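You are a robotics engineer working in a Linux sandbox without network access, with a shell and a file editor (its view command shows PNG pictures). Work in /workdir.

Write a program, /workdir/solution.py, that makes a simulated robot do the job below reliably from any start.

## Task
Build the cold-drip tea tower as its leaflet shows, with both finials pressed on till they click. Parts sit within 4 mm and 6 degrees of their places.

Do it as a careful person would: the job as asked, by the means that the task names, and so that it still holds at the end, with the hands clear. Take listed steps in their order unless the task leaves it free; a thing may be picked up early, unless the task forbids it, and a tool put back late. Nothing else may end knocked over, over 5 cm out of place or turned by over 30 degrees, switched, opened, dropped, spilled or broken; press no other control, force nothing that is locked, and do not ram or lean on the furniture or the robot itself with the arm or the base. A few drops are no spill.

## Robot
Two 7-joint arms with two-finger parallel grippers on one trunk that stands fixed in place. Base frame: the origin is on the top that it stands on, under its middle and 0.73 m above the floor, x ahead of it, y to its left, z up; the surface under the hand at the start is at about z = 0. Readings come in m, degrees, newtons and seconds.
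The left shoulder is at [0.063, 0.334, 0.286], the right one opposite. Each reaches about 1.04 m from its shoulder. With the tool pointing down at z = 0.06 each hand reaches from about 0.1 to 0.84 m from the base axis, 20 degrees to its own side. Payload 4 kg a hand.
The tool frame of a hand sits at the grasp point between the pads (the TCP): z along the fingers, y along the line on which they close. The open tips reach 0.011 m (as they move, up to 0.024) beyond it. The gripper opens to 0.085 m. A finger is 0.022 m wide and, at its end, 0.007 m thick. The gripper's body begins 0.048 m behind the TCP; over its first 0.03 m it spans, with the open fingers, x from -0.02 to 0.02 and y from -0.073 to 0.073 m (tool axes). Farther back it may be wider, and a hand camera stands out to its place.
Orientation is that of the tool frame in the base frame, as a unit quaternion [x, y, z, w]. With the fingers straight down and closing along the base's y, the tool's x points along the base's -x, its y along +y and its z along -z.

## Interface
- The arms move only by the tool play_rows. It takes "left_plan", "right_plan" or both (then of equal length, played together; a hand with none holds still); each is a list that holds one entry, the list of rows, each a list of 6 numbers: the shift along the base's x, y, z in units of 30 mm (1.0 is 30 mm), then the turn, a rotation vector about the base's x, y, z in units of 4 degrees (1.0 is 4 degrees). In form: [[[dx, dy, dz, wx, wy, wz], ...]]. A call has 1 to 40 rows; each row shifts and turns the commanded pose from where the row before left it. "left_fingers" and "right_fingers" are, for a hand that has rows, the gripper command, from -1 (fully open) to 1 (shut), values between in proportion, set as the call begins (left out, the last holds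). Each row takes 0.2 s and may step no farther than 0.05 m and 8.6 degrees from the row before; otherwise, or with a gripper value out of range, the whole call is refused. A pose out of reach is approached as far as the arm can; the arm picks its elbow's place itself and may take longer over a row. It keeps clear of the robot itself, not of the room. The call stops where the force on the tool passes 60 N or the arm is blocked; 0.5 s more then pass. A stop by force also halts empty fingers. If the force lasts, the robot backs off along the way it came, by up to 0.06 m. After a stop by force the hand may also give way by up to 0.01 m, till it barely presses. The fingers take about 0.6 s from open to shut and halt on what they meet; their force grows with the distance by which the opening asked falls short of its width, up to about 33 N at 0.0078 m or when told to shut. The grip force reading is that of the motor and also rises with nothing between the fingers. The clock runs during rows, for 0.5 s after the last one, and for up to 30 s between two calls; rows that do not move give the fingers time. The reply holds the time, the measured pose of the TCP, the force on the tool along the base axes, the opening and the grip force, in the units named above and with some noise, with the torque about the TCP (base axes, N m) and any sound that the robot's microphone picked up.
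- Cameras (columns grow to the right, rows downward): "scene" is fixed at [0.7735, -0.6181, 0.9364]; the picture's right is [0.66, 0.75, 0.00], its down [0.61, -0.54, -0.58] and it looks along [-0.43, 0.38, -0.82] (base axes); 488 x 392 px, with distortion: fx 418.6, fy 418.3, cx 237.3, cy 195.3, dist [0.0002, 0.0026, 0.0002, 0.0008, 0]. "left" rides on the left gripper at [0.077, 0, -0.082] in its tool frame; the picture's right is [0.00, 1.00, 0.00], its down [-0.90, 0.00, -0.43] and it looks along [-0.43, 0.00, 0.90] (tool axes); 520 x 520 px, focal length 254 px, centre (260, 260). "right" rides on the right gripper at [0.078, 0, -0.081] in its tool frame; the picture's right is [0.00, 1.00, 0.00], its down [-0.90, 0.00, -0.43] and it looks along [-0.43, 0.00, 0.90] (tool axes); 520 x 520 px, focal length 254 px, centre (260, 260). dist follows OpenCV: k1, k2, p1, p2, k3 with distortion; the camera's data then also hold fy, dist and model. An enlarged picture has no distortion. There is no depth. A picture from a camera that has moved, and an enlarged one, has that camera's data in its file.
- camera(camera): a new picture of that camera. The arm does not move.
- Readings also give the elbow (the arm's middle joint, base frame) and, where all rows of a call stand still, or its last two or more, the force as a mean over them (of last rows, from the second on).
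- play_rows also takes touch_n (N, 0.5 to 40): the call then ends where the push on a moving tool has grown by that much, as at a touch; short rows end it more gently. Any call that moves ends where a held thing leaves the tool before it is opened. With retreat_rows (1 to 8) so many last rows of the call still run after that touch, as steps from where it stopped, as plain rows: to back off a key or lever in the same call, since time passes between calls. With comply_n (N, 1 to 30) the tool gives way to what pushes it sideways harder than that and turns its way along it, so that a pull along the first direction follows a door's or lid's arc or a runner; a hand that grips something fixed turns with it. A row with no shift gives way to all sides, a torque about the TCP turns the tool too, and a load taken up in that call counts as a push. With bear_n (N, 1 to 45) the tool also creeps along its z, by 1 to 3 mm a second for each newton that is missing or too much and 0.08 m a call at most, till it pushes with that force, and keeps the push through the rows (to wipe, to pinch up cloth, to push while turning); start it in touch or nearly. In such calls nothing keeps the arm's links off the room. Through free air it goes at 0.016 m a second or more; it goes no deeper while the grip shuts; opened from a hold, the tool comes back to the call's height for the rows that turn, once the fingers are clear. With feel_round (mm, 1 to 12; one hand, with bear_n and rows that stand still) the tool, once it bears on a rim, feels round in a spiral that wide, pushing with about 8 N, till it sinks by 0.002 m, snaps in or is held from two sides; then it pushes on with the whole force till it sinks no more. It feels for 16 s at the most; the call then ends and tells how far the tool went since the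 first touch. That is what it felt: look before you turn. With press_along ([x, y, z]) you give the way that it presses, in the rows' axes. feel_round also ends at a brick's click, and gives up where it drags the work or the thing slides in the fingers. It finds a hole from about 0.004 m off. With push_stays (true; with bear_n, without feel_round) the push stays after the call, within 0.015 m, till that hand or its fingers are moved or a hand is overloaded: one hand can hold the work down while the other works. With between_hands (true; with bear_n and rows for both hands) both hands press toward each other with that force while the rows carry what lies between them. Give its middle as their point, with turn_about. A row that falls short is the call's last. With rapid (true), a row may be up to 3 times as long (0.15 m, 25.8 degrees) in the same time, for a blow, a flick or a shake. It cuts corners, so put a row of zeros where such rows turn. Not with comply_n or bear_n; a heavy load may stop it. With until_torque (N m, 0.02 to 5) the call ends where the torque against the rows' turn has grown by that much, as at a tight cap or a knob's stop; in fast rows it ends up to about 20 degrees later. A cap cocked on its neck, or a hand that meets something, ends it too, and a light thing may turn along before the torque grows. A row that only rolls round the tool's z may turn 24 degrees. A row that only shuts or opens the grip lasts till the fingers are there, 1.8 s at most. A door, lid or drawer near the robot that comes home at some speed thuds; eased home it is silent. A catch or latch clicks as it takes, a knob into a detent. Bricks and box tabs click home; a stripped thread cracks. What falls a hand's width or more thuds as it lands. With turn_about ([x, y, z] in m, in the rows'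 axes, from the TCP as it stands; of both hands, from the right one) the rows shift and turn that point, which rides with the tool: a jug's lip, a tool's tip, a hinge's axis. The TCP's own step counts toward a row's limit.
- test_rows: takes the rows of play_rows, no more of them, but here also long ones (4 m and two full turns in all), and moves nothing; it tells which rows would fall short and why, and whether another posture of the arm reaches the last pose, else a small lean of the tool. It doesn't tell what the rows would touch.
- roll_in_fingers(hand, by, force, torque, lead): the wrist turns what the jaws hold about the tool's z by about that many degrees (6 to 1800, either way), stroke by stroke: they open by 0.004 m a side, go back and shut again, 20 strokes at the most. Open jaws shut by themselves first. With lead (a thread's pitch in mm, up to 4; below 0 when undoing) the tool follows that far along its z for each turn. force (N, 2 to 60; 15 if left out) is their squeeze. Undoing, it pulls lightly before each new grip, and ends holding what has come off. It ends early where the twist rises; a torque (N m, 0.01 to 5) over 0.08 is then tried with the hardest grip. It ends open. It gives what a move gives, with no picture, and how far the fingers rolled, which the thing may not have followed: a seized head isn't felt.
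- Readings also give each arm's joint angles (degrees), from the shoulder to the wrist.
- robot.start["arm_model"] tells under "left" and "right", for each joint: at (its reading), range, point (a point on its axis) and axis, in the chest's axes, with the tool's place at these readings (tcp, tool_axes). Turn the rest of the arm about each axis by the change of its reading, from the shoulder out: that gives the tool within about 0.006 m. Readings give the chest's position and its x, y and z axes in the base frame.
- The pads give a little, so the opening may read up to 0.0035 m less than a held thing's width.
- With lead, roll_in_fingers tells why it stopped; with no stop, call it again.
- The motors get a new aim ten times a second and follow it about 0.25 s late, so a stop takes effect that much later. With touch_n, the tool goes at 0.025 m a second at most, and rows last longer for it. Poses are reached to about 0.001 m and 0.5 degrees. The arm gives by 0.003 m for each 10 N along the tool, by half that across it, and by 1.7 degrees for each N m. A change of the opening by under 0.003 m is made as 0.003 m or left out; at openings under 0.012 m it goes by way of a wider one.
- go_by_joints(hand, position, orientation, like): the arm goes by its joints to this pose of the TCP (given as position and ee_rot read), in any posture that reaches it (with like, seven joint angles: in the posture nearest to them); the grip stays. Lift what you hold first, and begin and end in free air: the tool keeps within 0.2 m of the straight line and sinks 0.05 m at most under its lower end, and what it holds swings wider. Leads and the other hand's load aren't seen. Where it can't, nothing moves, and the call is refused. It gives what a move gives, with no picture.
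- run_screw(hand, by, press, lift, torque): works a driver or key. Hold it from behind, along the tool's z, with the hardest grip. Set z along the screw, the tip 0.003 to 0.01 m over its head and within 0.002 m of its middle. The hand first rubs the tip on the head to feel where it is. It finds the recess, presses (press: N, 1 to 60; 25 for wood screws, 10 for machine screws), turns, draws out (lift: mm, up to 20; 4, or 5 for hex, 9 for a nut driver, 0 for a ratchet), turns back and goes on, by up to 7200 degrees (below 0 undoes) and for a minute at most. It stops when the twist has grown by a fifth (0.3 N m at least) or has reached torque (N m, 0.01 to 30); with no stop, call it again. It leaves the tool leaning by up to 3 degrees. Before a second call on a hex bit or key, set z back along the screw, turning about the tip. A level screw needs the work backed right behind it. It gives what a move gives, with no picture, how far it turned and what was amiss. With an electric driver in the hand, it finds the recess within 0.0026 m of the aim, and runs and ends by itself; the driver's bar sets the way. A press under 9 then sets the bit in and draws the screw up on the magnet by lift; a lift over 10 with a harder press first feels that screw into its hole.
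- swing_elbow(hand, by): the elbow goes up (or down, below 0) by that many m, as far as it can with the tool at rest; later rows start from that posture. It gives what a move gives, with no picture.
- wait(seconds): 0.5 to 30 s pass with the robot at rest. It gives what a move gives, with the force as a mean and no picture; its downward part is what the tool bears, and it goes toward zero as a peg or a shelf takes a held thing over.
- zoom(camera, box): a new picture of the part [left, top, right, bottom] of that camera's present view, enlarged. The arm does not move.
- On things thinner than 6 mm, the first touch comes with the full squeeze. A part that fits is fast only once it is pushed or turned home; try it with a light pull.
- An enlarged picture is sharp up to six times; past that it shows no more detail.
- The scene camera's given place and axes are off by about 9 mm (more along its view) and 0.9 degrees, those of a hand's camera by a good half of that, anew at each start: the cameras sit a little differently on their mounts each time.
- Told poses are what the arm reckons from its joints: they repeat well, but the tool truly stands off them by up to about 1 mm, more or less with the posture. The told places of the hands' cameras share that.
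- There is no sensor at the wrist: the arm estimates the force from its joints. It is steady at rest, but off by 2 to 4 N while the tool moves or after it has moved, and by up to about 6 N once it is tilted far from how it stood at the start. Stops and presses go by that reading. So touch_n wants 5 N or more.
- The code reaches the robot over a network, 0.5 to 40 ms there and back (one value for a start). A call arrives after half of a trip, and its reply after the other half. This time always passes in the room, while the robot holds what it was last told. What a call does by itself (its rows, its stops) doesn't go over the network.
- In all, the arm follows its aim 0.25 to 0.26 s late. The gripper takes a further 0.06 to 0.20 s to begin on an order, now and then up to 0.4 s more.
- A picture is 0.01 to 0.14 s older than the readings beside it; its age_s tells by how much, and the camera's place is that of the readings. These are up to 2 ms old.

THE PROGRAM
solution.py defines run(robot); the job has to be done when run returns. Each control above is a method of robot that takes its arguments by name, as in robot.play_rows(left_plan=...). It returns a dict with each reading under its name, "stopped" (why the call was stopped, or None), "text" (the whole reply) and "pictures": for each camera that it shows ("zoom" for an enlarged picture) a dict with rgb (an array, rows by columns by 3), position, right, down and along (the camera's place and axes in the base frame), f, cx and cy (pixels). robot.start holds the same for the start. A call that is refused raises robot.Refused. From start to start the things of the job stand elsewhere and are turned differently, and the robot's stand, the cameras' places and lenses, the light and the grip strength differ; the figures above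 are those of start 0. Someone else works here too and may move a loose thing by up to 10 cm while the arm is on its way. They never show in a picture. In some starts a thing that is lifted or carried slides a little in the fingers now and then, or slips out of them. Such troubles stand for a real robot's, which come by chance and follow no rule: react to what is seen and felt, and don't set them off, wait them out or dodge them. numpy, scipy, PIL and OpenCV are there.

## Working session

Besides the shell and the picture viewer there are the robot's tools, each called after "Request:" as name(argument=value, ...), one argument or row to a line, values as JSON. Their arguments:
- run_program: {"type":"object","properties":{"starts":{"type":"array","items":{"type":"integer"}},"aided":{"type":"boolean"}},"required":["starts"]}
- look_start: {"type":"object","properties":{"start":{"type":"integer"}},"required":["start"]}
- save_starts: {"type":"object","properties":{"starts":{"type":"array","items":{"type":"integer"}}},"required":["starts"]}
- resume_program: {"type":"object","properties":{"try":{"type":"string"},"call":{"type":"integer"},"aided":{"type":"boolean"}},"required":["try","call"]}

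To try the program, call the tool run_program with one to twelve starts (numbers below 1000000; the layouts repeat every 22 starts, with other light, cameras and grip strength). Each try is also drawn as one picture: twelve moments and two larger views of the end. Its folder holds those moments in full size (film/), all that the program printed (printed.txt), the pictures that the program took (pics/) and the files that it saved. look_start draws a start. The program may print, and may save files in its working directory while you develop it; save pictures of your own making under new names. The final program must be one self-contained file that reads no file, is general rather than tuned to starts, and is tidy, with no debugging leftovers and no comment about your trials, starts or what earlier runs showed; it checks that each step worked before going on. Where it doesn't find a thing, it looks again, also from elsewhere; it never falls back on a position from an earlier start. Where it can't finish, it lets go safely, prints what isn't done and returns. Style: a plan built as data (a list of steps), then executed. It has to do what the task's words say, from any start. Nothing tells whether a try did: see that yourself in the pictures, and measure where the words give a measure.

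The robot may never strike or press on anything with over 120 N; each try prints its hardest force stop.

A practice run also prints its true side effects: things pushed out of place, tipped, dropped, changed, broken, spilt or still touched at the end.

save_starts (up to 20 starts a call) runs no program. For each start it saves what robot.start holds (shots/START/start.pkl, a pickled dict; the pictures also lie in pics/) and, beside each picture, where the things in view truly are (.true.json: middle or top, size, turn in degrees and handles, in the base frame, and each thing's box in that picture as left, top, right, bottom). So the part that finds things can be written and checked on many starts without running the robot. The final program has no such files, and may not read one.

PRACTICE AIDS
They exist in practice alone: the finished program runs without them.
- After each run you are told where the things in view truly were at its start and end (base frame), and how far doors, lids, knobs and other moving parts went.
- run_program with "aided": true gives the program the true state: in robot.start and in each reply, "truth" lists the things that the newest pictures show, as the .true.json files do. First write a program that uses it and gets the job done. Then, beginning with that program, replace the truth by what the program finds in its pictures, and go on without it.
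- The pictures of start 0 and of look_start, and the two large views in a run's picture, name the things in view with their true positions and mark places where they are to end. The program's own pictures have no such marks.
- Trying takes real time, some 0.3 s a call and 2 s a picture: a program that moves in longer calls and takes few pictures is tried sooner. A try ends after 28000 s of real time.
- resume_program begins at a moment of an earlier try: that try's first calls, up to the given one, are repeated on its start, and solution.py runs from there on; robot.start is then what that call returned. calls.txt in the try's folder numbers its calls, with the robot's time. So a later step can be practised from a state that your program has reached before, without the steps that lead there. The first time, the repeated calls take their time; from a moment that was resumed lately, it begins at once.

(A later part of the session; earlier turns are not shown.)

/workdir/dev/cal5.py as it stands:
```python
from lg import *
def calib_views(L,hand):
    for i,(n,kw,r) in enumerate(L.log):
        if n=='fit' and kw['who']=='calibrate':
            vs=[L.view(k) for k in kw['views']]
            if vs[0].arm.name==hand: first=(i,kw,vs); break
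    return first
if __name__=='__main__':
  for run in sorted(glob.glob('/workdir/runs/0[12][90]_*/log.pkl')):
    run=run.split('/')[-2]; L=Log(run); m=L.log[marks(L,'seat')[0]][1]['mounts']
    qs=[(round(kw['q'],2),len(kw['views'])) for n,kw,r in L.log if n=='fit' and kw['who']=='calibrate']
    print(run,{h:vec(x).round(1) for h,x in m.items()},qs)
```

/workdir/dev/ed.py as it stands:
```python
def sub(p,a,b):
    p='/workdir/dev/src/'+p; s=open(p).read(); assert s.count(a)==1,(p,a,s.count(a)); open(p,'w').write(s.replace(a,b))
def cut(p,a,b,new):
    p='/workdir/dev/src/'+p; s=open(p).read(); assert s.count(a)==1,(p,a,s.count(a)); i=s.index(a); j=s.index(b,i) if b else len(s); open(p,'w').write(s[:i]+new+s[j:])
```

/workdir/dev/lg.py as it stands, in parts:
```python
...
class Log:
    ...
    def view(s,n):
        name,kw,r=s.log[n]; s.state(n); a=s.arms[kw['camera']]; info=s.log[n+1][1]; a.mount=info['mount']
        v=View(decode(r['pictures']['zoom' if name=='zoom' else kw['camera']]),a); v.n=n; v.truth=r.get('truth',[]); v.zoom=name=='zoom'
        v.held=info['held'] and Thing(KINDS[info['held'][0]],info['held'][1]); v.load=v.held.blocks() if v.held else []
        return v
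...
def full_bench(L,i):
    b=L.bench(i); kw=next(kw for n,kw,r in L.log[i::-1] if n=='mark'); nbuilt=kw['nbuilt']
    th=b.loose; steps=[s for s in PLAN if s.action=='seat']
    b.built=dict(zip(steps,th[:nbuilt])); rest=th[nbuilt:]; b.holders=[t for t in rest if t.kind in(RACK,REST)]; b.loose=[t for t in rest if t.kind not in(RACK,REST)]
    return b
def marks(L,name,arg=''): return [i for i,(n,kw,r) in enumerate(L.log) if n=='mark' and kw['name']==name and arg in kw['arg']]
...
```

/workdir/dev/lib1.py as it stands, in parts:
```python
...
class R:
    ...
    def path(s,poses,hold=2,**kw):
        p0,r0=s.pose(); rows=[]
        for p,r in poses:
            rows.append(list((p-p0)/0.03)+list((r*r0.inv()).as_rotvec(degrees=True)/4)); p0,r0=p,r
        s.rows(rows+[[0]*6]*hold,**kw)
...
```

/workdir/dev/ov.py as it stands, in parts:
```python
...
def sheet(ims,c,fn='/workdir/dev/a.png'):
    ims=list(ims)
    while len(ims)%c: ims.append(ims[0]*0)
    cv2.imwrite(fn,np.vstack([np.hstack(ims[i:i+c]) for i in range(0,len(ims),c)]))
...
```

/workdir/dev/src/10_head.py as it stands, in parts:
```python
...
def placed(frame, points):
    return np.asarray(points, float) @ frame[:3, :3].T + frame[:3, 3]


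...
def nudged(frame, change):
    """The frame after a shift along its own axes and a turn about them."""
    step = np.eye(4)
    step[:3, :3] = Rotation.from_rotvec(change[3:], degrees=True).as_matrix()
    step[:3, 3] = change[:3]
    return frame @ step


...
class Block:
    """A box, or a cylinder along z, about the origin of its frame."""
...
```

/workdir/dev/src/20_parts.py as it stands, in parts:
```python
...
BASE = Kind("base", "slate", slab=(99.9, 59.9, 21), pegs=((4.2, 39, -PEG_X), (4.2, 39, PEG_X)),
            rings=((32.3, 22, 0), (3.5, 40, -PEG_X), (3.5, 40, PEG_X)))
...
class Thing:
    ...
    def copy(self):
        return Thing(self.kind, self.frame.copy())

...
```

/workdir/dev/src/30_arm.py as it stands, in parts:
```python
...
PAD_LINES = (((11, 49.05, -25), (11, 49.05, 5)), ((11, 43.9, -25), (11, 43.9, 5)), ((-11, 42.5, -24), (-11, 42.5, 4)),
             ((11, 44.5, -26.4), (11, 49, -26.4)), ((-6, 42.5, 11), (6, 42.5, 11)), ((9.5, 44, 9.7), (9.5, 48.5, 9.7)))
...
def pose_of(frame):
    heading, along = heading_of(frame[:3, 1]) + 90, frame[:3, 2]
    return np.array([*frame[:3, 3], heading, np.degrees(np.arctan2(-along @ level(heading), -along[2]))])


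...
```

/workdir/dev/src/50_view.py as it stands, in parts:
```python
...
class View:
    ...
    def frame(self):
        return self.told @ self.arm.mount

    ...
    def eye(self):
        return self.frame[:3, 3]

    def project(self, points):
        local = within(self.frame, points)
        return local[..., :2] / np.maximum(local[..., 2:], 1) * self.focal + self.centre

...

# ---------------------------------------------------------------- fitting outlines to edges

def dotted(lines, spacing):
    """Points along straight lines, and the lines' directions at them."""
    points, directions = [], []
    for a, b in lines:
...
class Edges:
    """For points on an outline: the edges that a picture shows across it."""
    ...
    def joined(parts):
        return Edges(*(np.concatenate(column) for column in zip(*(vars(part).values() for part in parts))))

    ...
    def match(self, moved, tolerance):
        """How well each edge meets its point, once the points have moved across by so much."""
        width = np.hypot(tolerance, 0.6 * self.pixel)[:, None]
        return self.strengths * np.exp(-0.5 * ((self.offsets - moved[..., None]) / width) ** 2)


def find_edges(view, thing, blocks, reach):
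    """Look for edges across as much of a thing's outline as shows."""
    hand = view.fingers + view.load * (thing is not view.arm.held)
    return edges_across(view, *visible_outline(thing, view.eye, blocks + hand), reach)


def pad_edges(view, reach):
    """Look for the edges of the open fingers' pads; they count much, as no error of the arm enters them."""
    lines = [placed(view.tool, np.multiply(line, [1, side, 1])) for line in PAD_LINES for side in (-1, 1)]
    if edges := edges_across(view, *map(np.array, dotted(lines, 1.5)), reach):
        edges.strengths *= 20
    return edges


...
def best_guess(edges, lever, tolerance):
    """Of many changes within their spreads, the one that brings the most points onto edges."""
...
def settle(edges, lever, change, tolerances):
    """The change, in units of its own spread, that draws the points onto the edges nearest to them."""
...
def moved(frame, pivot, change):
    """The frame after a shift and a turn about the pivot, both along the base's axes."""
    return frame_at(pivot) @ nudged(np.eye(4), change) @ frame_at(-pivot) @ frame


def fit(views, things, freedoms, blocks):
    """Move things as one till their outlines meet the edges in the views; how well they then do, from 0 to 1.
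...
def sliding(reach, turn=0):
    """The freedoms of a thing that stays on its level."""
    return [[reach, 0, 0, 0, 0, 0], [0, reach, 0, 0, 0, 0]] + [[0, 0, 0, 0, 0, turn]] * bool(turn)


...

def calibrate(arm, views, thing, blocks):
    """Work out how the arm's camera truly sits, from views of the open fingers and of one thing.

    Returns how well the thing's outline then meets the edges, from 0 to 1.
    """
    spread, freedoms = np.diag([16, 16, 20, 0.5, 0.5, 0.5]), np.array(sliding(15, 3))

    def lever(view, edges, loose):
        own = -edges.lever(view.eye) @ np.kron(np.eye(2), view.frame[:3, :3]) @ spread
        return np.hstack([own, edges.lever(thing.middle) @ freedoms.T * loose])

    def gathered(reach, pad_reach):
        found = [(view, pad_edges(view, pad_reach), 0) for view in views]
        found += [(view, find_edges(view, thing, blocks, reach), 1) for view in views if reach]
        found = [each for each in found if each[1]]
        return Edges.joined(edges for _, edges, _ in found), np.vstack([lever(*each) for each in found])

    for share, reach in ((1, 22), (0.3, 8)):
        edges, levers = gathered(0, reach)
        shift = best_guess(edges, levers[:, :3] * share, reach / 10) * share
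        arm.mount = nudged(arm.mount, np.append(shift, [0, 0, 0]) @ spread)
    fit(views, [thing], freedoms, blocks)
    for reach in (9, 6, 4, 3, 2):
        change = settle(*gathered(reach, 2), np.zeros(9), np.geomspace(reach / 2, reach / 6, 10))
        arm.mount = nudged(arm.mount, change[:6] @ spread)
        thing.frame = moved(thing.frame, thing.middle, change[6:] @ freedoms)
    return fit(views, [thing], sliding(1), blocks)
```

```bash
cd /workdir/dev; cat > /tmp/e.py <<'EOF'
import sys; sys.path.insert(0,'/workdir/dev')
from ed import *
cut('50_view.py','def calibrate(',None,'''def calibrate(arm, views, thing, blocks):
    """Work out how the arm's camera truly sits, from views of the open fingers and of one thing.

    Returns how well the worse of the two then meets the edges, from 0 to 1.
    """
    spread, freedoms = np.diag([16, 16, 20, 0.5, 0.5, 0.5]), np.array(sliding(15, 3))

    def lever(view, edges, loose):
        own = -edges.lever(view.eye) @ np.kron(np.eye(2), view.frame[:3, :3]) @ spread
        return np.hstack([own, edges.lever(thing.middle) @ freedoms.T * loose])

    def gathered(reach, pad_reach):
        found = [(view, pad_edges(view, pad_reach), 0) for view in views if pad_reach]
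        found += [(view, find_edges(view, thing, blocks, reach), 1) for view in views if reach]
        found = [each for each in found if each[1]]
        return Edges.joined(edges for _, edges, _ in found), np.vstack([lever(*each) for each in found])

    def guess_shift(reach):
        edges, levers = gathered(0, reach)
        shift = best_guess(edges, levers[:, :3] * reach / 22, reach / 10) * reach / 22
        arm.mount = nudged(arm.mount, np.append(shift, [0, 0, 0]) @ spread)

    def draw_in(reaches, pad_reach):
        for reach in reaches:
            change = settle(*gathered(reach, pad_reach), np.zeros(9), np.geomspace(reach / 2, reach / 6, 10))
            arm.mount = nudged(arm.mount, change[:6] @ spread)
            thing.frame = moved(thing.frame, thing.middle, change[6:] @ freedoms)

    guess_shift(22)
    fit(views, [thing], freedoms, blocks)
    draw_in((14, 9, 6, 4), 0)
    guess_shift(5)
    draw_in((6, 4, 3, 2), 2)
    pads = gathered(0, 2)[0]
    pad_quality = pads.match(np.zeros(len(pads.points)), 0.4).max(1).mean() / PAD_WEIGHT
    return min(fit(views, [thing], sliding(1), blocks), pad_quality)
''')
sub('50_view.py','edges.strengths *= 20','edges.strengths *= PAD_WEIGHT')
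sub('50_view.py','''    """Look for the edges of the open fingers' pads; they count much, as no error of the arm enters them."""''','''    """Look for the edges of the open fingers' pads."""''')
sub('50_view.py','''fitting outlines to edges
''','''fitting outlines to edges

PAD_WEIGHT = 20                   # the pads' edges count much, as no error of the arm enters them

''')
EOF
python /tmp/e.py; cat > cal6.py <<'EOF'
from cal5 import *
import layouts
rng=np.random.default_rng(int(sys.argv[2]) if len(sys.argv)>2 else 0)
def padq(vs):
    e=Edges.joined([x for x in (pad_edges(v,2) for v in vs) if x]); return e.match(np.zeros(len(e.points)),0.4).max(1).mean()/20
for run in sorted(glob.glob('/workdir/runs/'+sys.argv[1]+'/log.pkl')):
    run=run.split('/')[-2]; L=Log(run)
    for h in('right','left'):
        i,kw,vs=calib_views(L,h); arm=vs[0].arm; blocks=[Block(*x) for x in kw['blocks']]; old=L.log[marks(L,'seat')[0]][1]['mounts'][h]
        arm.mount=np.eye(4); b=Thing(BASE,kw['before'][0].copy()); t=time.time(); q=calibrate(arm,vs,b,blocks); t=time.time()-t; m=arm.mount
        tb=[x for v in vs for x in v.truth if x['name']=='tower base']
        out='%s %s q%.2f pads%.2f base%.2f'%(run,h[0],q,padq(vs),fit(vs,[b.copy()],sliding(1),blocks)),vec(m).round(1),'d',vec(np.linalg.inv(old)@m).round(1),(b.foot-np.array(tb[0]['centre'])*1000)[:2].round(1) if tb else ''
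        res=[]
        for k in range(3):
            arm.mount=nudged(m,rng.normal(0,1,6)*[5,5,7,.8,.8,.8]); c=Thing(BASE,nudged(b.frame,rng.normal(0,1,6)*[4,4,0,0,0,1.5])); q=calibrate(arm,vs,c,blocks); res.append('%.2f/%.1f'%(q,np.linalg.norm((arm.mount-m)[:3,3])))
        print(*out,*res,'%.0fs'%t,flush=True)
EOF
(python cal6.py '0[12][90]_*' > /tmp/o1 &  python cal6.py '01[78]_*' > /tmp/o2; wait); cat /tmp/o1 /tmp/o2
```

```text
019_start22 r q0.64 pads0.64 base0.76 [-0.3  7.9  2.6  0.1  0.3 -0.2] d [-0.  0.  0.  0.  0.  0.] [0.6 1.4] 0.64/0.0 0.64/0.0 0.64/0.0 2s
019_start22 l q0.47 pads0.47 base0.85 [ 4.5 -4.5  0.1 -0.3  0.4 -0. ] d [-0.  0.  0.  0.  0. -0.] [-1.   0.5] 0.47/0.0 0.47/0.0 0.47/0.0 2s
019_start24 r q0.79 pads0.79 base0.81 [ 3.2  1.7 -2.  -0.6  0.   0.1] d [-0.  0.  0.  0.  0. -0.] [-0.3  0.9] 0.79/0.0 0.79/0.0 0.79/0.0 2s
019_start24 l q0.51 pads0.51 base0.74 [-1.  -5.8 -2.3 -0.1  0.8  0.3] d [-0.  0.  0.  0.  0. -0.] [ 0.6 -1.3] 0.51/0.0 0.51/0.0 0.51/0.0 2s
020_start23 r q0.71 pads0.71 base0.85 [ 0.  -2.3 14.7  0.1 -0.3  0. ] d [-0. -0.  0. -0.  0. -0.] [ 0.9 -1.1] 0.71/0.0 0.71/0.0 0.71/0.0 2s
020_start23 l q0.49 pads0.49 base0.83 [-0.3  4.9 -9.3  0.2  0.  -0.7] d [-0. -0. -0. -0.  0. -0.] [1.7 0.9] 0.49/0.0 0.49/0.0 0.49/0.0 2s
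020_start30 r q0.72 pads0.72 base0.84 [ 0.2  1.4 -9.9 -0.1 -0.1 -0.8] d [ 0.  0. -0.  0. -0.  0.] [-0.5  1.4] 0.72/0.0 0.72/0.0 0.72/0.0 2s
020_start30 l q0.50 pads0.50 base0.51 [ 3.3 -0.4 -1.5  0.8 -0.4 -0.1] d [ 0.1 -0.   0.   0.  -0.   0. ] [ 1.7 -2.4] 0.50/0.0 0.50/0.0 0.50/0.0 2s
020_start31 r q0.76 pads0.76 base0.80 [ 0.7  0.  -0.4 -0.1  0.5 -0.2] d [-0.  0.  0.  0.  0. -0.] [ 0.9 -0.4] 0.76/0.0 0.76/0.0 0.76/0.0 2s
020_start31 l q0.57 pads0.57 base0.81 [ 7.5  1.6  5.5  0.1  0.7 -0.8] d [-0.  0. -0.  0.  0. -0.] [1.  1.7] 0.57/0.0 0.57/0.0 0.57/0.0 1s
020_start32 r q0.73 pads0.73 base0.80 [-2.   2.4  6.1 -0.1  0.6 -0.1] d [ 0.  0. -0. -0. -0.  0.] [ 0.9 -0.8] 0.73/0.0 0.73/0.0 0.73/0.0 2s
020_start32 l q0.46 pads0.46 base0.70 [-3.6  5.  -1.2 -0.8  0.8  0.3] d [-0.  0. -0.  0.  0. -0.] [-1.5  0.8] 0.46/0.0 0.46/0.0 0.46/0.0 1s
020_start33 r q0.67 pads0.67 base0.84 [-2.   3.8  2.1  0.5  0.3 -0.2] d [ 0. -0.  0. -0. -0.  0.] [-0.2 -0.6] 0.67/0.0 0.67/0.0 0.67/0.0 1s
020_start33 l q0.41 pads0.41 base0.73 [  4.9   0.2 -10.4   0.1  -0.1  -0.7] d [ 2.3 -4.8 -4.6 -1.5 -0.2 -0.6] [ 1.7 -1.3] 0.41/0.2 0.41/0.7 0.41/0.1 1s
020_start34 r q0.64 pads0.64 base0.85 [-0.5  7.3 -5.1  0.3 -0.8 -0.2] d [ 0.  0.  0.  0. -0.  0.] [ 0.4 -0.2] 0.64/0.0 0.64/0.0 0.64/0.0 2s
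020_start34 l q0.43 pads0.43 base0.75 [-1.9 -2.1 -7.2  0.7  0.6  0.3] d [ 0. -0.  0. -0. -0.  0.] [-1.1  1.1] 0.43/0.0 0.43/0.0 0.43/0.0 1s
020_start35 r q0.65 pads0.65 base0.83 [ 2.7 -2.1 -2.   0.5  0.1 -0.1] d [-0.  0.  0.  0.  0. -0.] [0.7 0.3] 0.65/0.0 0.65/0.0 0.65/0.0 2s
020_start35 l q0.45 pads0.45 base0.60 [-0.2  2.7 -4.8  1.2  0.4 -0.3] d [-0. -0.  0. -0. -0. -0.] [ 3.3 -0.2] 0.45/0.0 0.45/0.0 0.45/0.0 2sTraceback (most recent call last):
  File "/workdir/dev/cal6.py", line 9, in <module>
    i,kw,vs=calib_views(L,h); arm=vs[0].arm; blocks=[Block(*x) for x in kw['blocks']]; old=L.log[marks(L,'seat')[0]][1]['mounts'][h]
            ~~~~~~~~~~~^^^^^
  File "/workdir/dev/cal5.py", line 7, in calib_views
    return first
           ^^^^^
UnboundLocalError: cannot access local variable 'first' where it is not associated with a value
```

```bash
cd /workdir/dev; cat > t14.py <<'EOF'
from cal5 import *
ims=[]
for run,h in [('019_start24','left'),('019_start24','right'),('020_start35','left'),('020_start23','left')]:
    L=Log(run); i,kw,vs=calib_views(L,h); b=full_bench(L,marks(L,'seat')[0]); base=b.base; arm=vs[0].arm
    def padim(v):
        im=cv2.resize(np.clip(v.rgb[:,:,::-1]*2.2,0,255).astype('u1'),None,fx=3,fy=3,interpolation=cv2.INTER_CUBIC)
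        for line in PAD_LINES:
            for side in(-1,1):
                u=(v.project(placed(v.tool,np.multiply(line,[1,side,1])))+.5)*3-.5
                cv2.line(im,*[tuple((x*16).astype(int).tolist()) for x in u],(0,255,0),1,cv2.LINE_AA,4)
        c=(v.project(placed(v.tool,[0,0,-8]))*3).astype(int); y=int(np.clip(c[1]-140,0,1560-280)); return np.hstack([im[y:y+280,310:680],im[y:y+280,880:1250]])
    for v in vs[:5]:
        e=pad_edges(v,2); print(run,h,round(e.match(np.zeros(len(e.points)),0.4).max(1).mean()/20,2),vec(np.linalg.inv(v.tool)@v.told),v.focal,v.centre,L.log[v.n][2]['pictures'][h].get('age_s'))
    ims+=[padim(vs[0]),padim(vs[3])]
sheet(ims,2)
EOF
python t14.py
```

```text
019_start24 left 0.21 [ 77.7   -1.27 -81.91 -20.06 -19.97  88.35] 254.2 [259.5 259.5] 0.12
019_start24 left 0.36 [ 78.31  -0.73 -81.21 -20.17 -20.06  88.29] 254.2 [259.5 259.5] 0.105
019_start24 left 0.29 [ 78.3    0.77 -81.37 -20.01 -20.12  88.29] 254.2 [259.5 259.5] 0.113
019_start24 left 0.64 [ 76.81   1.75 -81.79 -19.9  -20.1   88.35] 254.2 [259.5 259.5] 0.1
019_start24 left 0.95 [ 75.88   1.05 -81.53 -19.85 -19.99  88.36] 254.2 [259.5 259.5] 0.106
019_start24 right 0.82 [ 76.4   -0.07 -81.14 -19.97 -20.08  88.31] 254.2 [259.5 259.5] 0.117
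019_start24 right 0.95 [ 76.68   0.02 -81.24 -19.86 -20.13  88.34] 254.2 [259.5 259.5] 0.125
019_start24 right 0.9 [ 76.96  -0.32 -81.06 -19.86 -19.96  88.29] 254.2 [259.5 259.5] 0.103
019_start24 right 0.71 [ 77.3   -0.41 -81.51 -19.85 -19.79  88.38] 254.2 [259.5 259.5] 0.104
019_start24 right 0.58 [ 77.42   0.1  -81.4  -20.07 -19.82  88.32] 254.2 [259.5 259.5] 0.116
020_start35 left 0.28 [ 75.7   -1.38 -81.76 -20.05 -20.07  88.24] 254.2 [259.5 259.5] 0.09
020_start35 left 0.52 [ 77.02  -1.8  -81.54 -19.87 -20.12  88.37] 254.2 [259.5 259.5] 0.093
020_start35 left 0.54 [ 78.36  -1.   -81.5  -19.98 -19.93  88.33] 254.2 [259.5 259.5] 0.092
020_start35 left 0.5 [ 77.74   0.3  -82.44 -19.91 -19.84  88.49] 254.2 [259.5 259.5] 0.083
020_start35 left 0.43 [ 77.23   1.66 -81.4  -20.   -19.93  88.44] 254.2 [259.5 259.5] 0.091
020_start23 left 0.45 [ 75.69   0.08 -81.64 -19.93 -20.03  88.27] 254.2 [259.5 259.5] 0.105
020_start23 left 0.79 [ 76.25  -0.67 -81.75 -19.81 -20.05  88.42] 254.2 [259.5 259.5] 0.12
020_start23 left 0.43 [ 76.84  -1.63 -81.72 -19.92 -19.92  88.33] 254.2 [259.5 259.5] 0.1
020_start23 left 0.44 [ 77.54  -0.91 -82.36 -19.97 -19.8   88.4 ] 254.2 [259.5 259.5] 0.095
020_start23 left 0.34 [ 78.04   0.4  -82.26 -20.09 -19.8   88.35] 254.2 [259.5 259.5] 0.1
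```

View /workdir/dev/a.png

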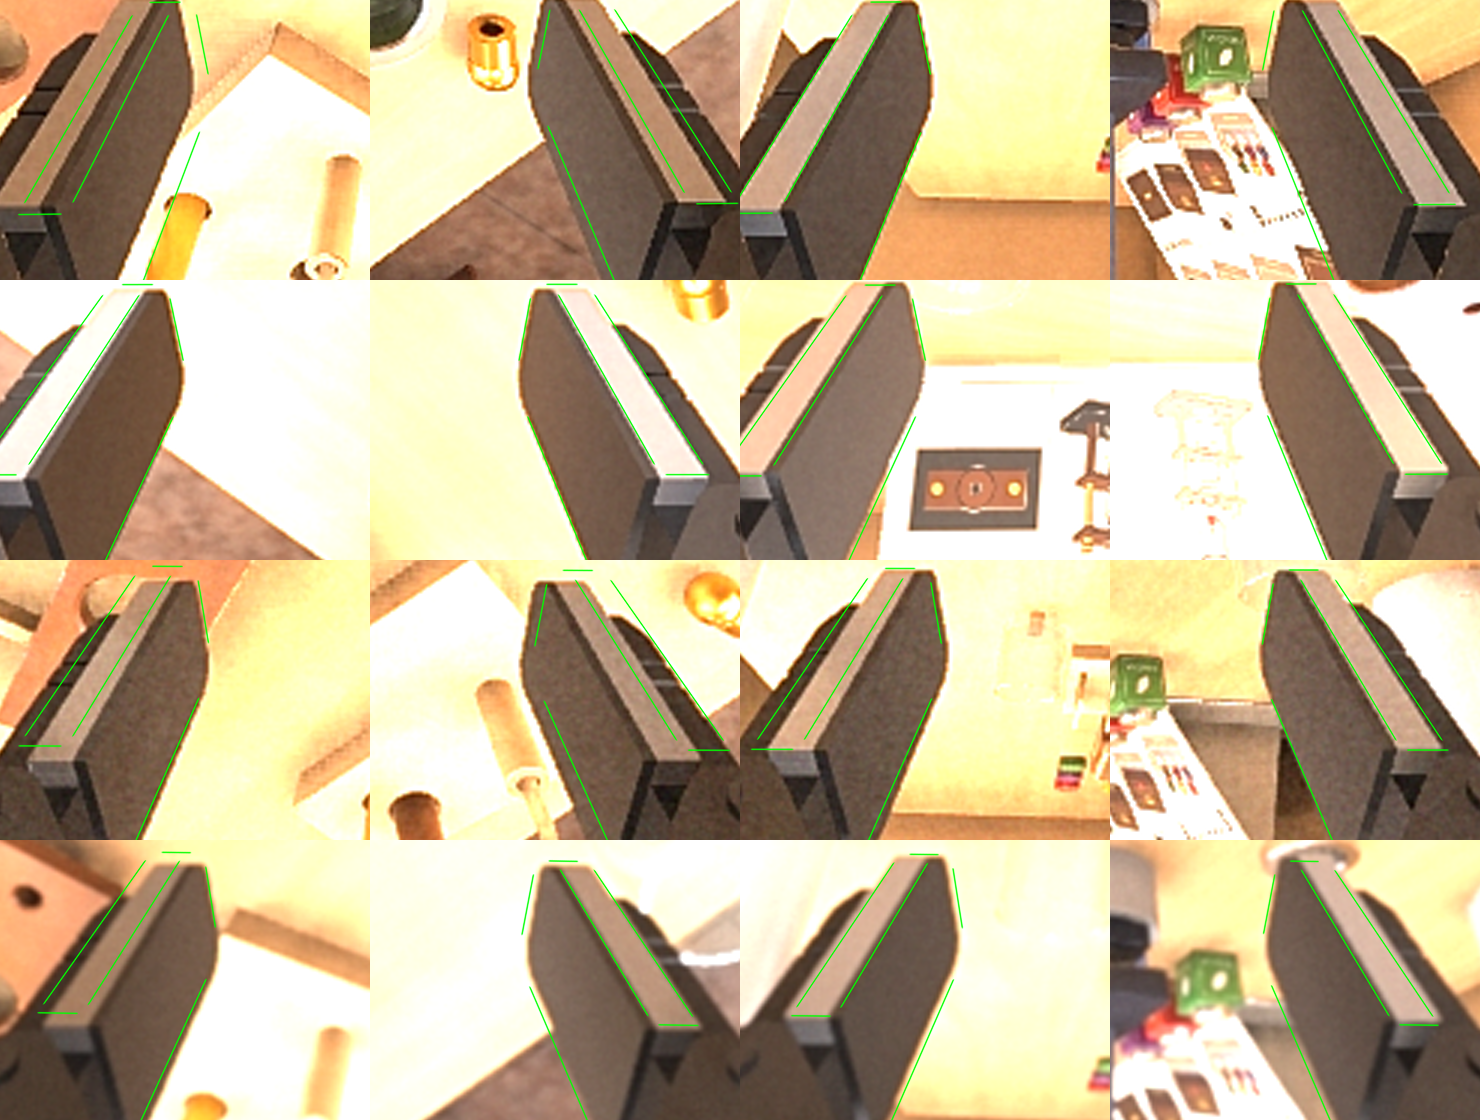

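```bash
cd /workdir/dev; cat > t15.py <<'EOF'
from cal5 import *
def rows(L,h):
    out=[]
    for i,(n,kw,r) in enumerate(L.log):
        if n in('camera','zoom') and kw['camera']==h and isinstance(r,dict):
            p=r['pictures']['zoom' if n=='zoom' else h]; T=np.eye(4); T[:3,:3]=Rotation.from_quat(r[h+'_ee_rot']).as_matrix(); T[:3,3]=1000*np.array(r[h+'_position'])
            C=np.eye(4); C[:3,:3]=Rotation.from_matrix(np.column_stack([p['right'],p['down'],p['along']])).as_matrix(); C[:3,3]=1000*np.array(p['position'])
            out.append((i,n,T,C,r))
    return out
if __name__=='__main__':
  L=Log(sys.argv[1])
  for h in('left','right'):
    R=rows(L,h); A=np.vstack([np.hstack([T[:3,:3],np.eye(3)]) for _,_,T,C,_ in R]); y=np.concatenate([C[:3,3]-T[:3,3] for _,_,T,C,_ in R])
    x=np.linalg.lstsq(A,y,rcond=None)[0]; print(h,x,(y-A@x).reshape(-1,3).std(0))
    for i,n,T,C,r in R[:26]:
        print(i,n[0],pose_of(T).round(0),(C[:3,3]-placed(T,[77,0,-81.5])).round(1),vec(np.linalg.inv(T)@C)[3:])
  print(R[0][4]['text'][:1500]); print({k:v for k,v in R[0][4].items() if k not in('pictures','truth','text')}); print({k:v for k,v in R[0][4]['pictures']['right'].items() if k!='rgb'})
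EOF
python t15.py 019_start24
```

```text
Traceback (most recent call last):
  File "/workdir/dev/t15.py", line 13, in <module>
    R=rows(L,h); A=np.vstack([np.hstack([T[:3,:3],np.eye(3)]) for _,_,T,C,_ in R]); y=np.concatenate([C[:3,3]-T[:3,3] for _,_,T,C,_ in R])
  File "/workdir/dev/t15.py", line 6, in rows
    p=r['pictures']['zoom' if n=='zoom' else h]; T=np.eye(4); T[:3,:3]=Rotation.from_quat(r[h+'_ee_rot']).as_matrix(); T[:3,3]=1000*np.array(r[h+'_position'])
                                                                                          ~^^^^^^^^^^^^^
KeyError: 'left_ee_rot'
```

```bash
cd /workdir/dev; python - <<'EOF'
from lg import *
L=Log('019_start24')
for i in (70,71,73):
    n,kw,r=L.log[i]; print(n,{k:v for k,v in r.items() if k not in('pictures','truth','text')}); print(r['text'][:900]); print({k:v for p in r['pictures'].values() for k,v in p.items() if k!='rgb'}); print()
EOF
```

```text
play_rows {'stopped': None, 'time': 94.1, 'left_position': [0.3656, 0.1486, 0.1666], 'left_ee_rot': [-0.341, 0.94, 0.002, 0.0], 'left_wrist_force': [0.3, 1.3, 0.0], 'left_moment': [-0.18, 0.13, -0.13], 'left_opening': 0.0852, 'left_gripper_force': 0.0, 'left_joint angles': [-7.3, 25.6, -51.0, 114.0, 25.3, 52.2, 83.1], 'left_elbow': [0.2349, 0.3601, 0.6681], 'right_position': [0.4286, -0.2381, 0.4301], 'right_ee_rot': [0.993, 0.122, 0.0, -0.001], 'right_wrist_force': [-1.6, 0.6, -0.9], 'right_moment': [-0.08, -0.05, -0.06], 'right_opening': 0.0852, 'right_gripper_force': 0.1, 'right_joint angles': [17.6, 9.2, 4.9, 73.8, -0.8, 97.0, 1.1], 'right_elbow': [0.126, -0.3151, 0.7011], "left joints allow a turn about the tool's z of": [140.0, -360.0], 'chest position': [-0.0001, 0.0001, 0.2858], 'chest axes': [[1.0, 0.0, 0.0], [0.0, 1.0, 0.0], [0.0, 0.0, 1.0]]}
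time: 94.1
left_position: [0.3656, 0.1486, 0.1666]
left_ee_rot: [-0.341, 0.94, 0.002, 0.0]
left_wrist_force: [0.3, 1.3, 0.0]
left_moment: [-0.18, 0.13, -0.13]
left_opening: 0.0852
left_gripper_force: 0.0
left_joint angles: [-7.3, 25.6, -51.0, 114.0, 25.3, 52.2, 83.1]
left_elbow: [0.2349, 0.3601, 0.6681]
right_position: [0.4286, -0.2381, 0.4301]
right_ee_rot: [0.993, 0.122, 0.0, -0.001]
right_wrist_force: [-1.6, 0.6, -0.9]
right_moment: [-0.08, -0.05, -0.06]
right_opening: 0.0852
right_gripper_force: 0.1
right_joint angles: [17.6, 9.2, 4.9, 73.8, -0.8, 97.0, 1.1]
right_elbow: [0.126, -0.3151, 0.7011]
left joints allow a turn about the tool's z of: [140.0, -360.0]
chest position: [-0.0001, 0.0001, 0.2858]
chest axes: [[1.0, 0.0, 0.0], [0.0, 1.0, 0.0], [0.0, 0.0, 1.0]]
{}

camera {'stopped': None, 'taken': ''}
taken
{'position': array([0.31, 0.1 , 0.25]), 'right': array([-0.64,  0.77,  0.  ]), 'down': array([0.69, 0.58, 0.43]), 'along': array([ 0.33,  0.28, -0.9 ]), 'f': 254.2, 'cx': 260.0, 'cy': 260.0, 'age_s': 0.12}

zoom {'stopped': None, '1.60 times; it has an f, cx and cy of its own': ''}
1.60 times; it has an f, cx and cy of its own
{'position': array([0.31, 0.1 , 0.25]), 'right': array([-0.64,  0.77,  0.  ]), 'down': array([0.69, 0.58, 0.43]), 'along': array([ 0.33,  0.28, -0.9 ]), 'f': 406.7, 'cx': 240.0, 'cy': 416.0, 'age_s': 0.127}
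```

```bash
cd /workdir/dev; cat > t15.py <<'EOF'
from cal5 import *
def rows(L,h):
    out=[]; last=None
    for i,(n,kw,r) in enumerate(L.log):
        if isinstance(r,dict) and h+'_position' in r: last=r; ln=n
        if n in('camera','zoom') and kw['camera']==h and isinstance(r,dict):
            p=r['pictures']['zoom' if n=='zoom' else h]; T=np.eye(4); T[:3,:3]=Rotation.from_quat(last[h+'_ee_rot']).as_matrix(); T[:3,3]=1000*np.array(last[h+'_position'])
            C=np.eye(4); C[:3,:3]=Rotation.from_matrix(np.column_stack([p['right'],p['down'],p['along']])).as_matrix(); C[:3,3]=1000*np.array(p['position'])
            out.append((i,n,T,C,last))
    return out
if __name__=='__main__':
  for run in sys.argv[1:]:
   L=Log(run)
   for h in('left','right'):
    R=rows(L,h); A=np.vstack([np.hstack([T[:3,:3],np.eye(3)]) for _,_,T,C,_ in R]); y=np.concatenate([C[:3,3]-T[:3,3] for _,_,T,C,_ in R])
    x=np.linalg.lstsq(A,y,rcond=None)[0]; print(h,x,(y-A@x).reshape(-1,3).std(0))
    if len(sys.argv)==2:
      for i,n,T,C,r in R[:30]:
        print(i,n[0],pose_of(T).round(0),(C[:3,3]-placed(T,x[:3])).round(1),vec(np.linalg.inv(T)@C)[3:])
EOF
python t15.py 019_start24; python t15.py 019_start22 020_start23 020_start30 020_start33 020_start35 018_start22 018_start26
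```

```text
left [ 76.92  -0.   -81.36   0.42  -1.56   0.3 ] [0.18 0.21 0.19]
7 c [436. 192. 420. -20.  -0.] [ 0.5 -1.6  0.3] [-19.98 -20.16  88.28]
12 c [501. 267. 367.  -8.   0.] [ 0.4 -1.4  0.5] [-19.89 -19.99  88.36]
15 c [336. 247. 371. -17.  15.] [ 0.3 -1.5  0.2] [-20.01 -20.09  88.21]
19 c [ 60. 151. 372. -90.  15.] [ 0.5 -1.4 -0.1] [-20.18 -20.    88.34]
22 c [ 86. -33. 368. -86.   0.] [ 0.2 -1.3  0.4] [-19.98 -20.08  88.31]
71 c [366. 149. 167. 220.   0.] [ 0.2 -1.5  0.5] [-20.06 -19.97  88.35]
73 z [366. 149. 167. 220.   0.] [ 0.2 -1.6  0.5] [-20.06 -19.98  88.35]
76 c [320. 218. 166. 270. -15.] [ 0.7 -1.4  0.2] [-20.17 -20.06  88.29]
78 z [320. 218. 166. 270. -15.] [ 0.7 -1.5  0.2] [-20.17 -20.06  88.3 ]
82 c [274. 151. 289. -40.  -0.] [ 0.6 -1.5  0. ] [-20.01 -20.12  88.29]
84 z [274. 151. 289. -40.  -0.] [ 0.7 -1.4  0. ] [-20.01 -20.12  88.29]
87 c [362. 118. 193.  10.  30.] [ 0.4 -1.7  0.4] [-19.9  -20.1   88.35]
89 z [362. 118. 193.  10.  30.] [ 0.4 -1.7  0.3] [-19.88 -20.09  88.36]
92 c [289.  59. 168.  60.   0.] [ 0.4 -1.4  0.2] [-19.85 -19.99  88.36]
94 z [289.  59. 168.  60.   0.] [ 0.4 -1.5  0.3] [-19.87 -20.    88.37]
153 z [685. 264. 172. -45.   0.] [ 0.3 -1.8  0.2] [-20.04 -20.17  88.33]
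156 c [685. 264. 172. -45.   0.] [ 0.3 -2.4  0.5] [-19.93 -20.    88.39]
162 z [686. 266. 173. -45.  -0.] [ 0.3 -1.6  0.6] [-20.02 -20.22  88.25]
167 z [687. 266.  96. -45.  -0.] [ 0.6 -1.5  0.3] [-20.02 -20.17  88.36]
175 z [379. 145. 212.  -0.  -0.] [ 0.7 -1.4  0.2] [-19.95 -20.14  88.39]
179 z [379.  75. 170.   0.   0.] [ 0.4 -1.6  0.3] [-19.91 -20.09  88.3 ]
183 z [381. 110. 155.  -0.   0.] [ 0.3 -1.3  0.4] [-19.85 -20.03  88.28]
186 z [381. 110. 155.  -0.   0.] [ 0.3 -1.5  0.7] [-19.77 -20.06  88.27]
199 z [380. 110. 180.  -0.  -0.] [ 0.7 -1.4  0.2] [-19.96 -20.08  88.37]
205 z [611. 267. 173.  45.   0.] [ 0.4 -1.5  0.1] [-19.83 -20.01  88.27]
208 c [611. 267. 173.  45.   0.] [ 0.3 -1.6 -0. ] [-19.84 -20.04  88.28]
213 z [611. 268. 173.  45.   0.] [ 0.3 -1.4  0.4] [-19.85 -19.98  88.31]
218 z [611. 268.  96.  45.   0.] [ 0.5 -1.5  0.1] [-19.79 -19.99  88.37]
226 z [260. 145. 259.  -1.   0.] [ 0.6 -1.9  0.5] [-19.92 -20.07  88.37]
230 z [260.  74. 170.  -0.   0.] [ 0.4 -1.8  0.3] [-19.91 -20.03  88.37]
right [ 76.9    0.   -81.37  -0.28   0.32  -0.22] [0.2  0.17 0.17]
9 c [ 429. -238.  430.   14.   -0.] [-0.2  0.2 -0.2] [-19.87 -20.06  88.37]
27 c [140. -56. 371.  73.  15.] [-0.3  0.3  0. ] [-19.89 -19.94  88.34]
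30 c [ 276. -133.  368.   42.    0.] [-0.2  0.3 -0.2] [-19.84 -20.03  88.28]
33 c [302. 135. 369.  63.   0.] [-0.6  0.1 -0.3] [-19.87 -19.87  88.41]
36 c [502.  40. 340.  40. -15.] [-0.4  0.2 -0.4] [-19.93 -19.97  88.35]
39 c [ 505. -137.  368.   24.   -0.] [-0.6  0.5 -0.3] [-19.86 -19.99  88.27]
42 c [278. 156. 167. -40.   0.] [-0.3  0.4 -0.2] [-19.97 -20.08  88.31]
44 z [278. 156. 167. -40.   0.] [-0.2  0.4 -0.2] [-19.97 -20.09  88.3 ]
47 c [219.  99. 166.  10. -15.] [-0.2 -0.  -0.2] [-19.86 -20.13  88.34]
49 z [219.  99. 166.  10. -15.] [-0.2 -0.  -0.2] [-19.86 -20.13  88.34]
53 c [293.  64. 288.  59.   0.] [-0.2  0.2 -0.3] [-19.86 -19.96  88.29]
55 z [293.  64. 288.  59.   0.] [-0.2  0.2 -0.3] [-19.86 -19.96  88.29]
58 c [328. 107. 197. 109.  15.] [-0.5  0.3  0. ] [-19.85 -19.79  88.38]
60 z [328. 107. 197. 109.  15.] [-0.5  0.3 -0.1] [-19.85 -19.8   88.39]
63 c [379.  96. 168. 159.  -0.] [-0.4  0.3  0. ] [-20.07 -19.82  88.32]
65 z [379.  96. 168. 159.  -0.] [-0.2  0.2 -0.1] [-20.08 -19.85  88.34]
105 z [160. 265. 160. -15.  30.] [-0.6  0.4  0. ] [-19.95 -20.    88.33]
109 z [160. 263. 125. -15.  30.] [-0.   0.4 -0.1] [-19.95 -20.06  88.3 ]
114 z [160. 263.  54. -15.  30.] [-0.4  0.2 -0.3] [-20.03 -20.    88.34]
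122 z [325. 144. 127.  -0.  30.] [-0.3  0.2 -0.4] [-19.94 -20.08  88.22]
126 z [324.  73. 118.  -0.  30.] [-0.3  0.5 -0.2] [-19.95 -20.04  88.26]
130 z [324. 111. 102.  -0.  30.] [-0.5  0.4 -0.3] [-19.97 -20.03  88.35]
133 z [324. 111. 102.  -0.  30.] [-0.8 -0.  -0.6] [-19.97 -20.09  88.34]
146 z [323. 111. 131.  -0.  30.] [-0.3  0.5 -0.3] [-20.04 -19.96  88.25]
361 z [406. 233. 161.  60.   0.] [-0.2  0.6 -0.2] [-19.92 -19.94  88.33]
364 c [406. 233. 161.  60.   0.] [-0.2  0.4 -0.3] [-19.92 -19.96  88.32]
368 z [408. 233. 118.  60.   0.] [-0.4  0.4 -0.4] [-19.95 -20.01  88.32]
373 z [407. 233.  57.  60.   0.] [-0.2  0.4 -0.2] [-19.92 -20.01  88.3 ]
381 z [352.  91. 286.  60.   0.] [-0.4  0.4  0. ] [-19.87 -19.95  88.3 ]
385 z [292. 127. 275.  59.   0.] [-0.6  0.5 -0.4] [-19.85 -20.    88.26]
left [ 76.95   0.07 -81.28  -1.39  -0.76   0.34] [0.24 0.2  0.25]
right [ 77.59   0.   -81.2    0.27   0.41  -0.38] [0.18 0.21 0.2 ]
left [ 76.79   0.01 -81.23   0.95   0.95   0.39] [0.24 0.31 0.3 ]
right [ 76.85  -0.02 -81.4   -0.16  -0.39  -0.12] [0.22 0.19 0.34]
left [ 76.87  -0.01 -81.78   1.71  -0.86  -0.07] [0.29 0.23 0.29]
right [ 76.89   0.07 -81.53  -0.57  -0.02  -0.45] [0.25 0.24 0.26]
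left [ 76.89  -0.08 -81.51   2.05  -0.75   0.21] [0.33 0.32 0.31]
right [ 76.89   0.   -81.52  -0.66  -0.04  -0.48] [0.34 0.28 0.28]
left [ 76.72  -0.11 -81.09   1.64  -0.32   0.58] [0.23 0.24 0.27]
right [ 76.9   -0.01 -81.58  -0.4   -0.19  -0.31] [0.22 0.3  0.31]
left [ 76.82   0.06 -81.5   -1.32  -0.89   0.13] [0.18 0.19 0.2 ]
right [ 77.59   0.   -81.23   0.23   0.4   -0.33] [0.17 0.18 0.18]
left [ 76.71   0.17 -81.04   1.18  -1.62   0.59] [0.15 0.15 0.15]
right [ 76.84  -0.08 -81.39  -0.41   0.27  -0.24] [0.17 0.14 0.23]
```

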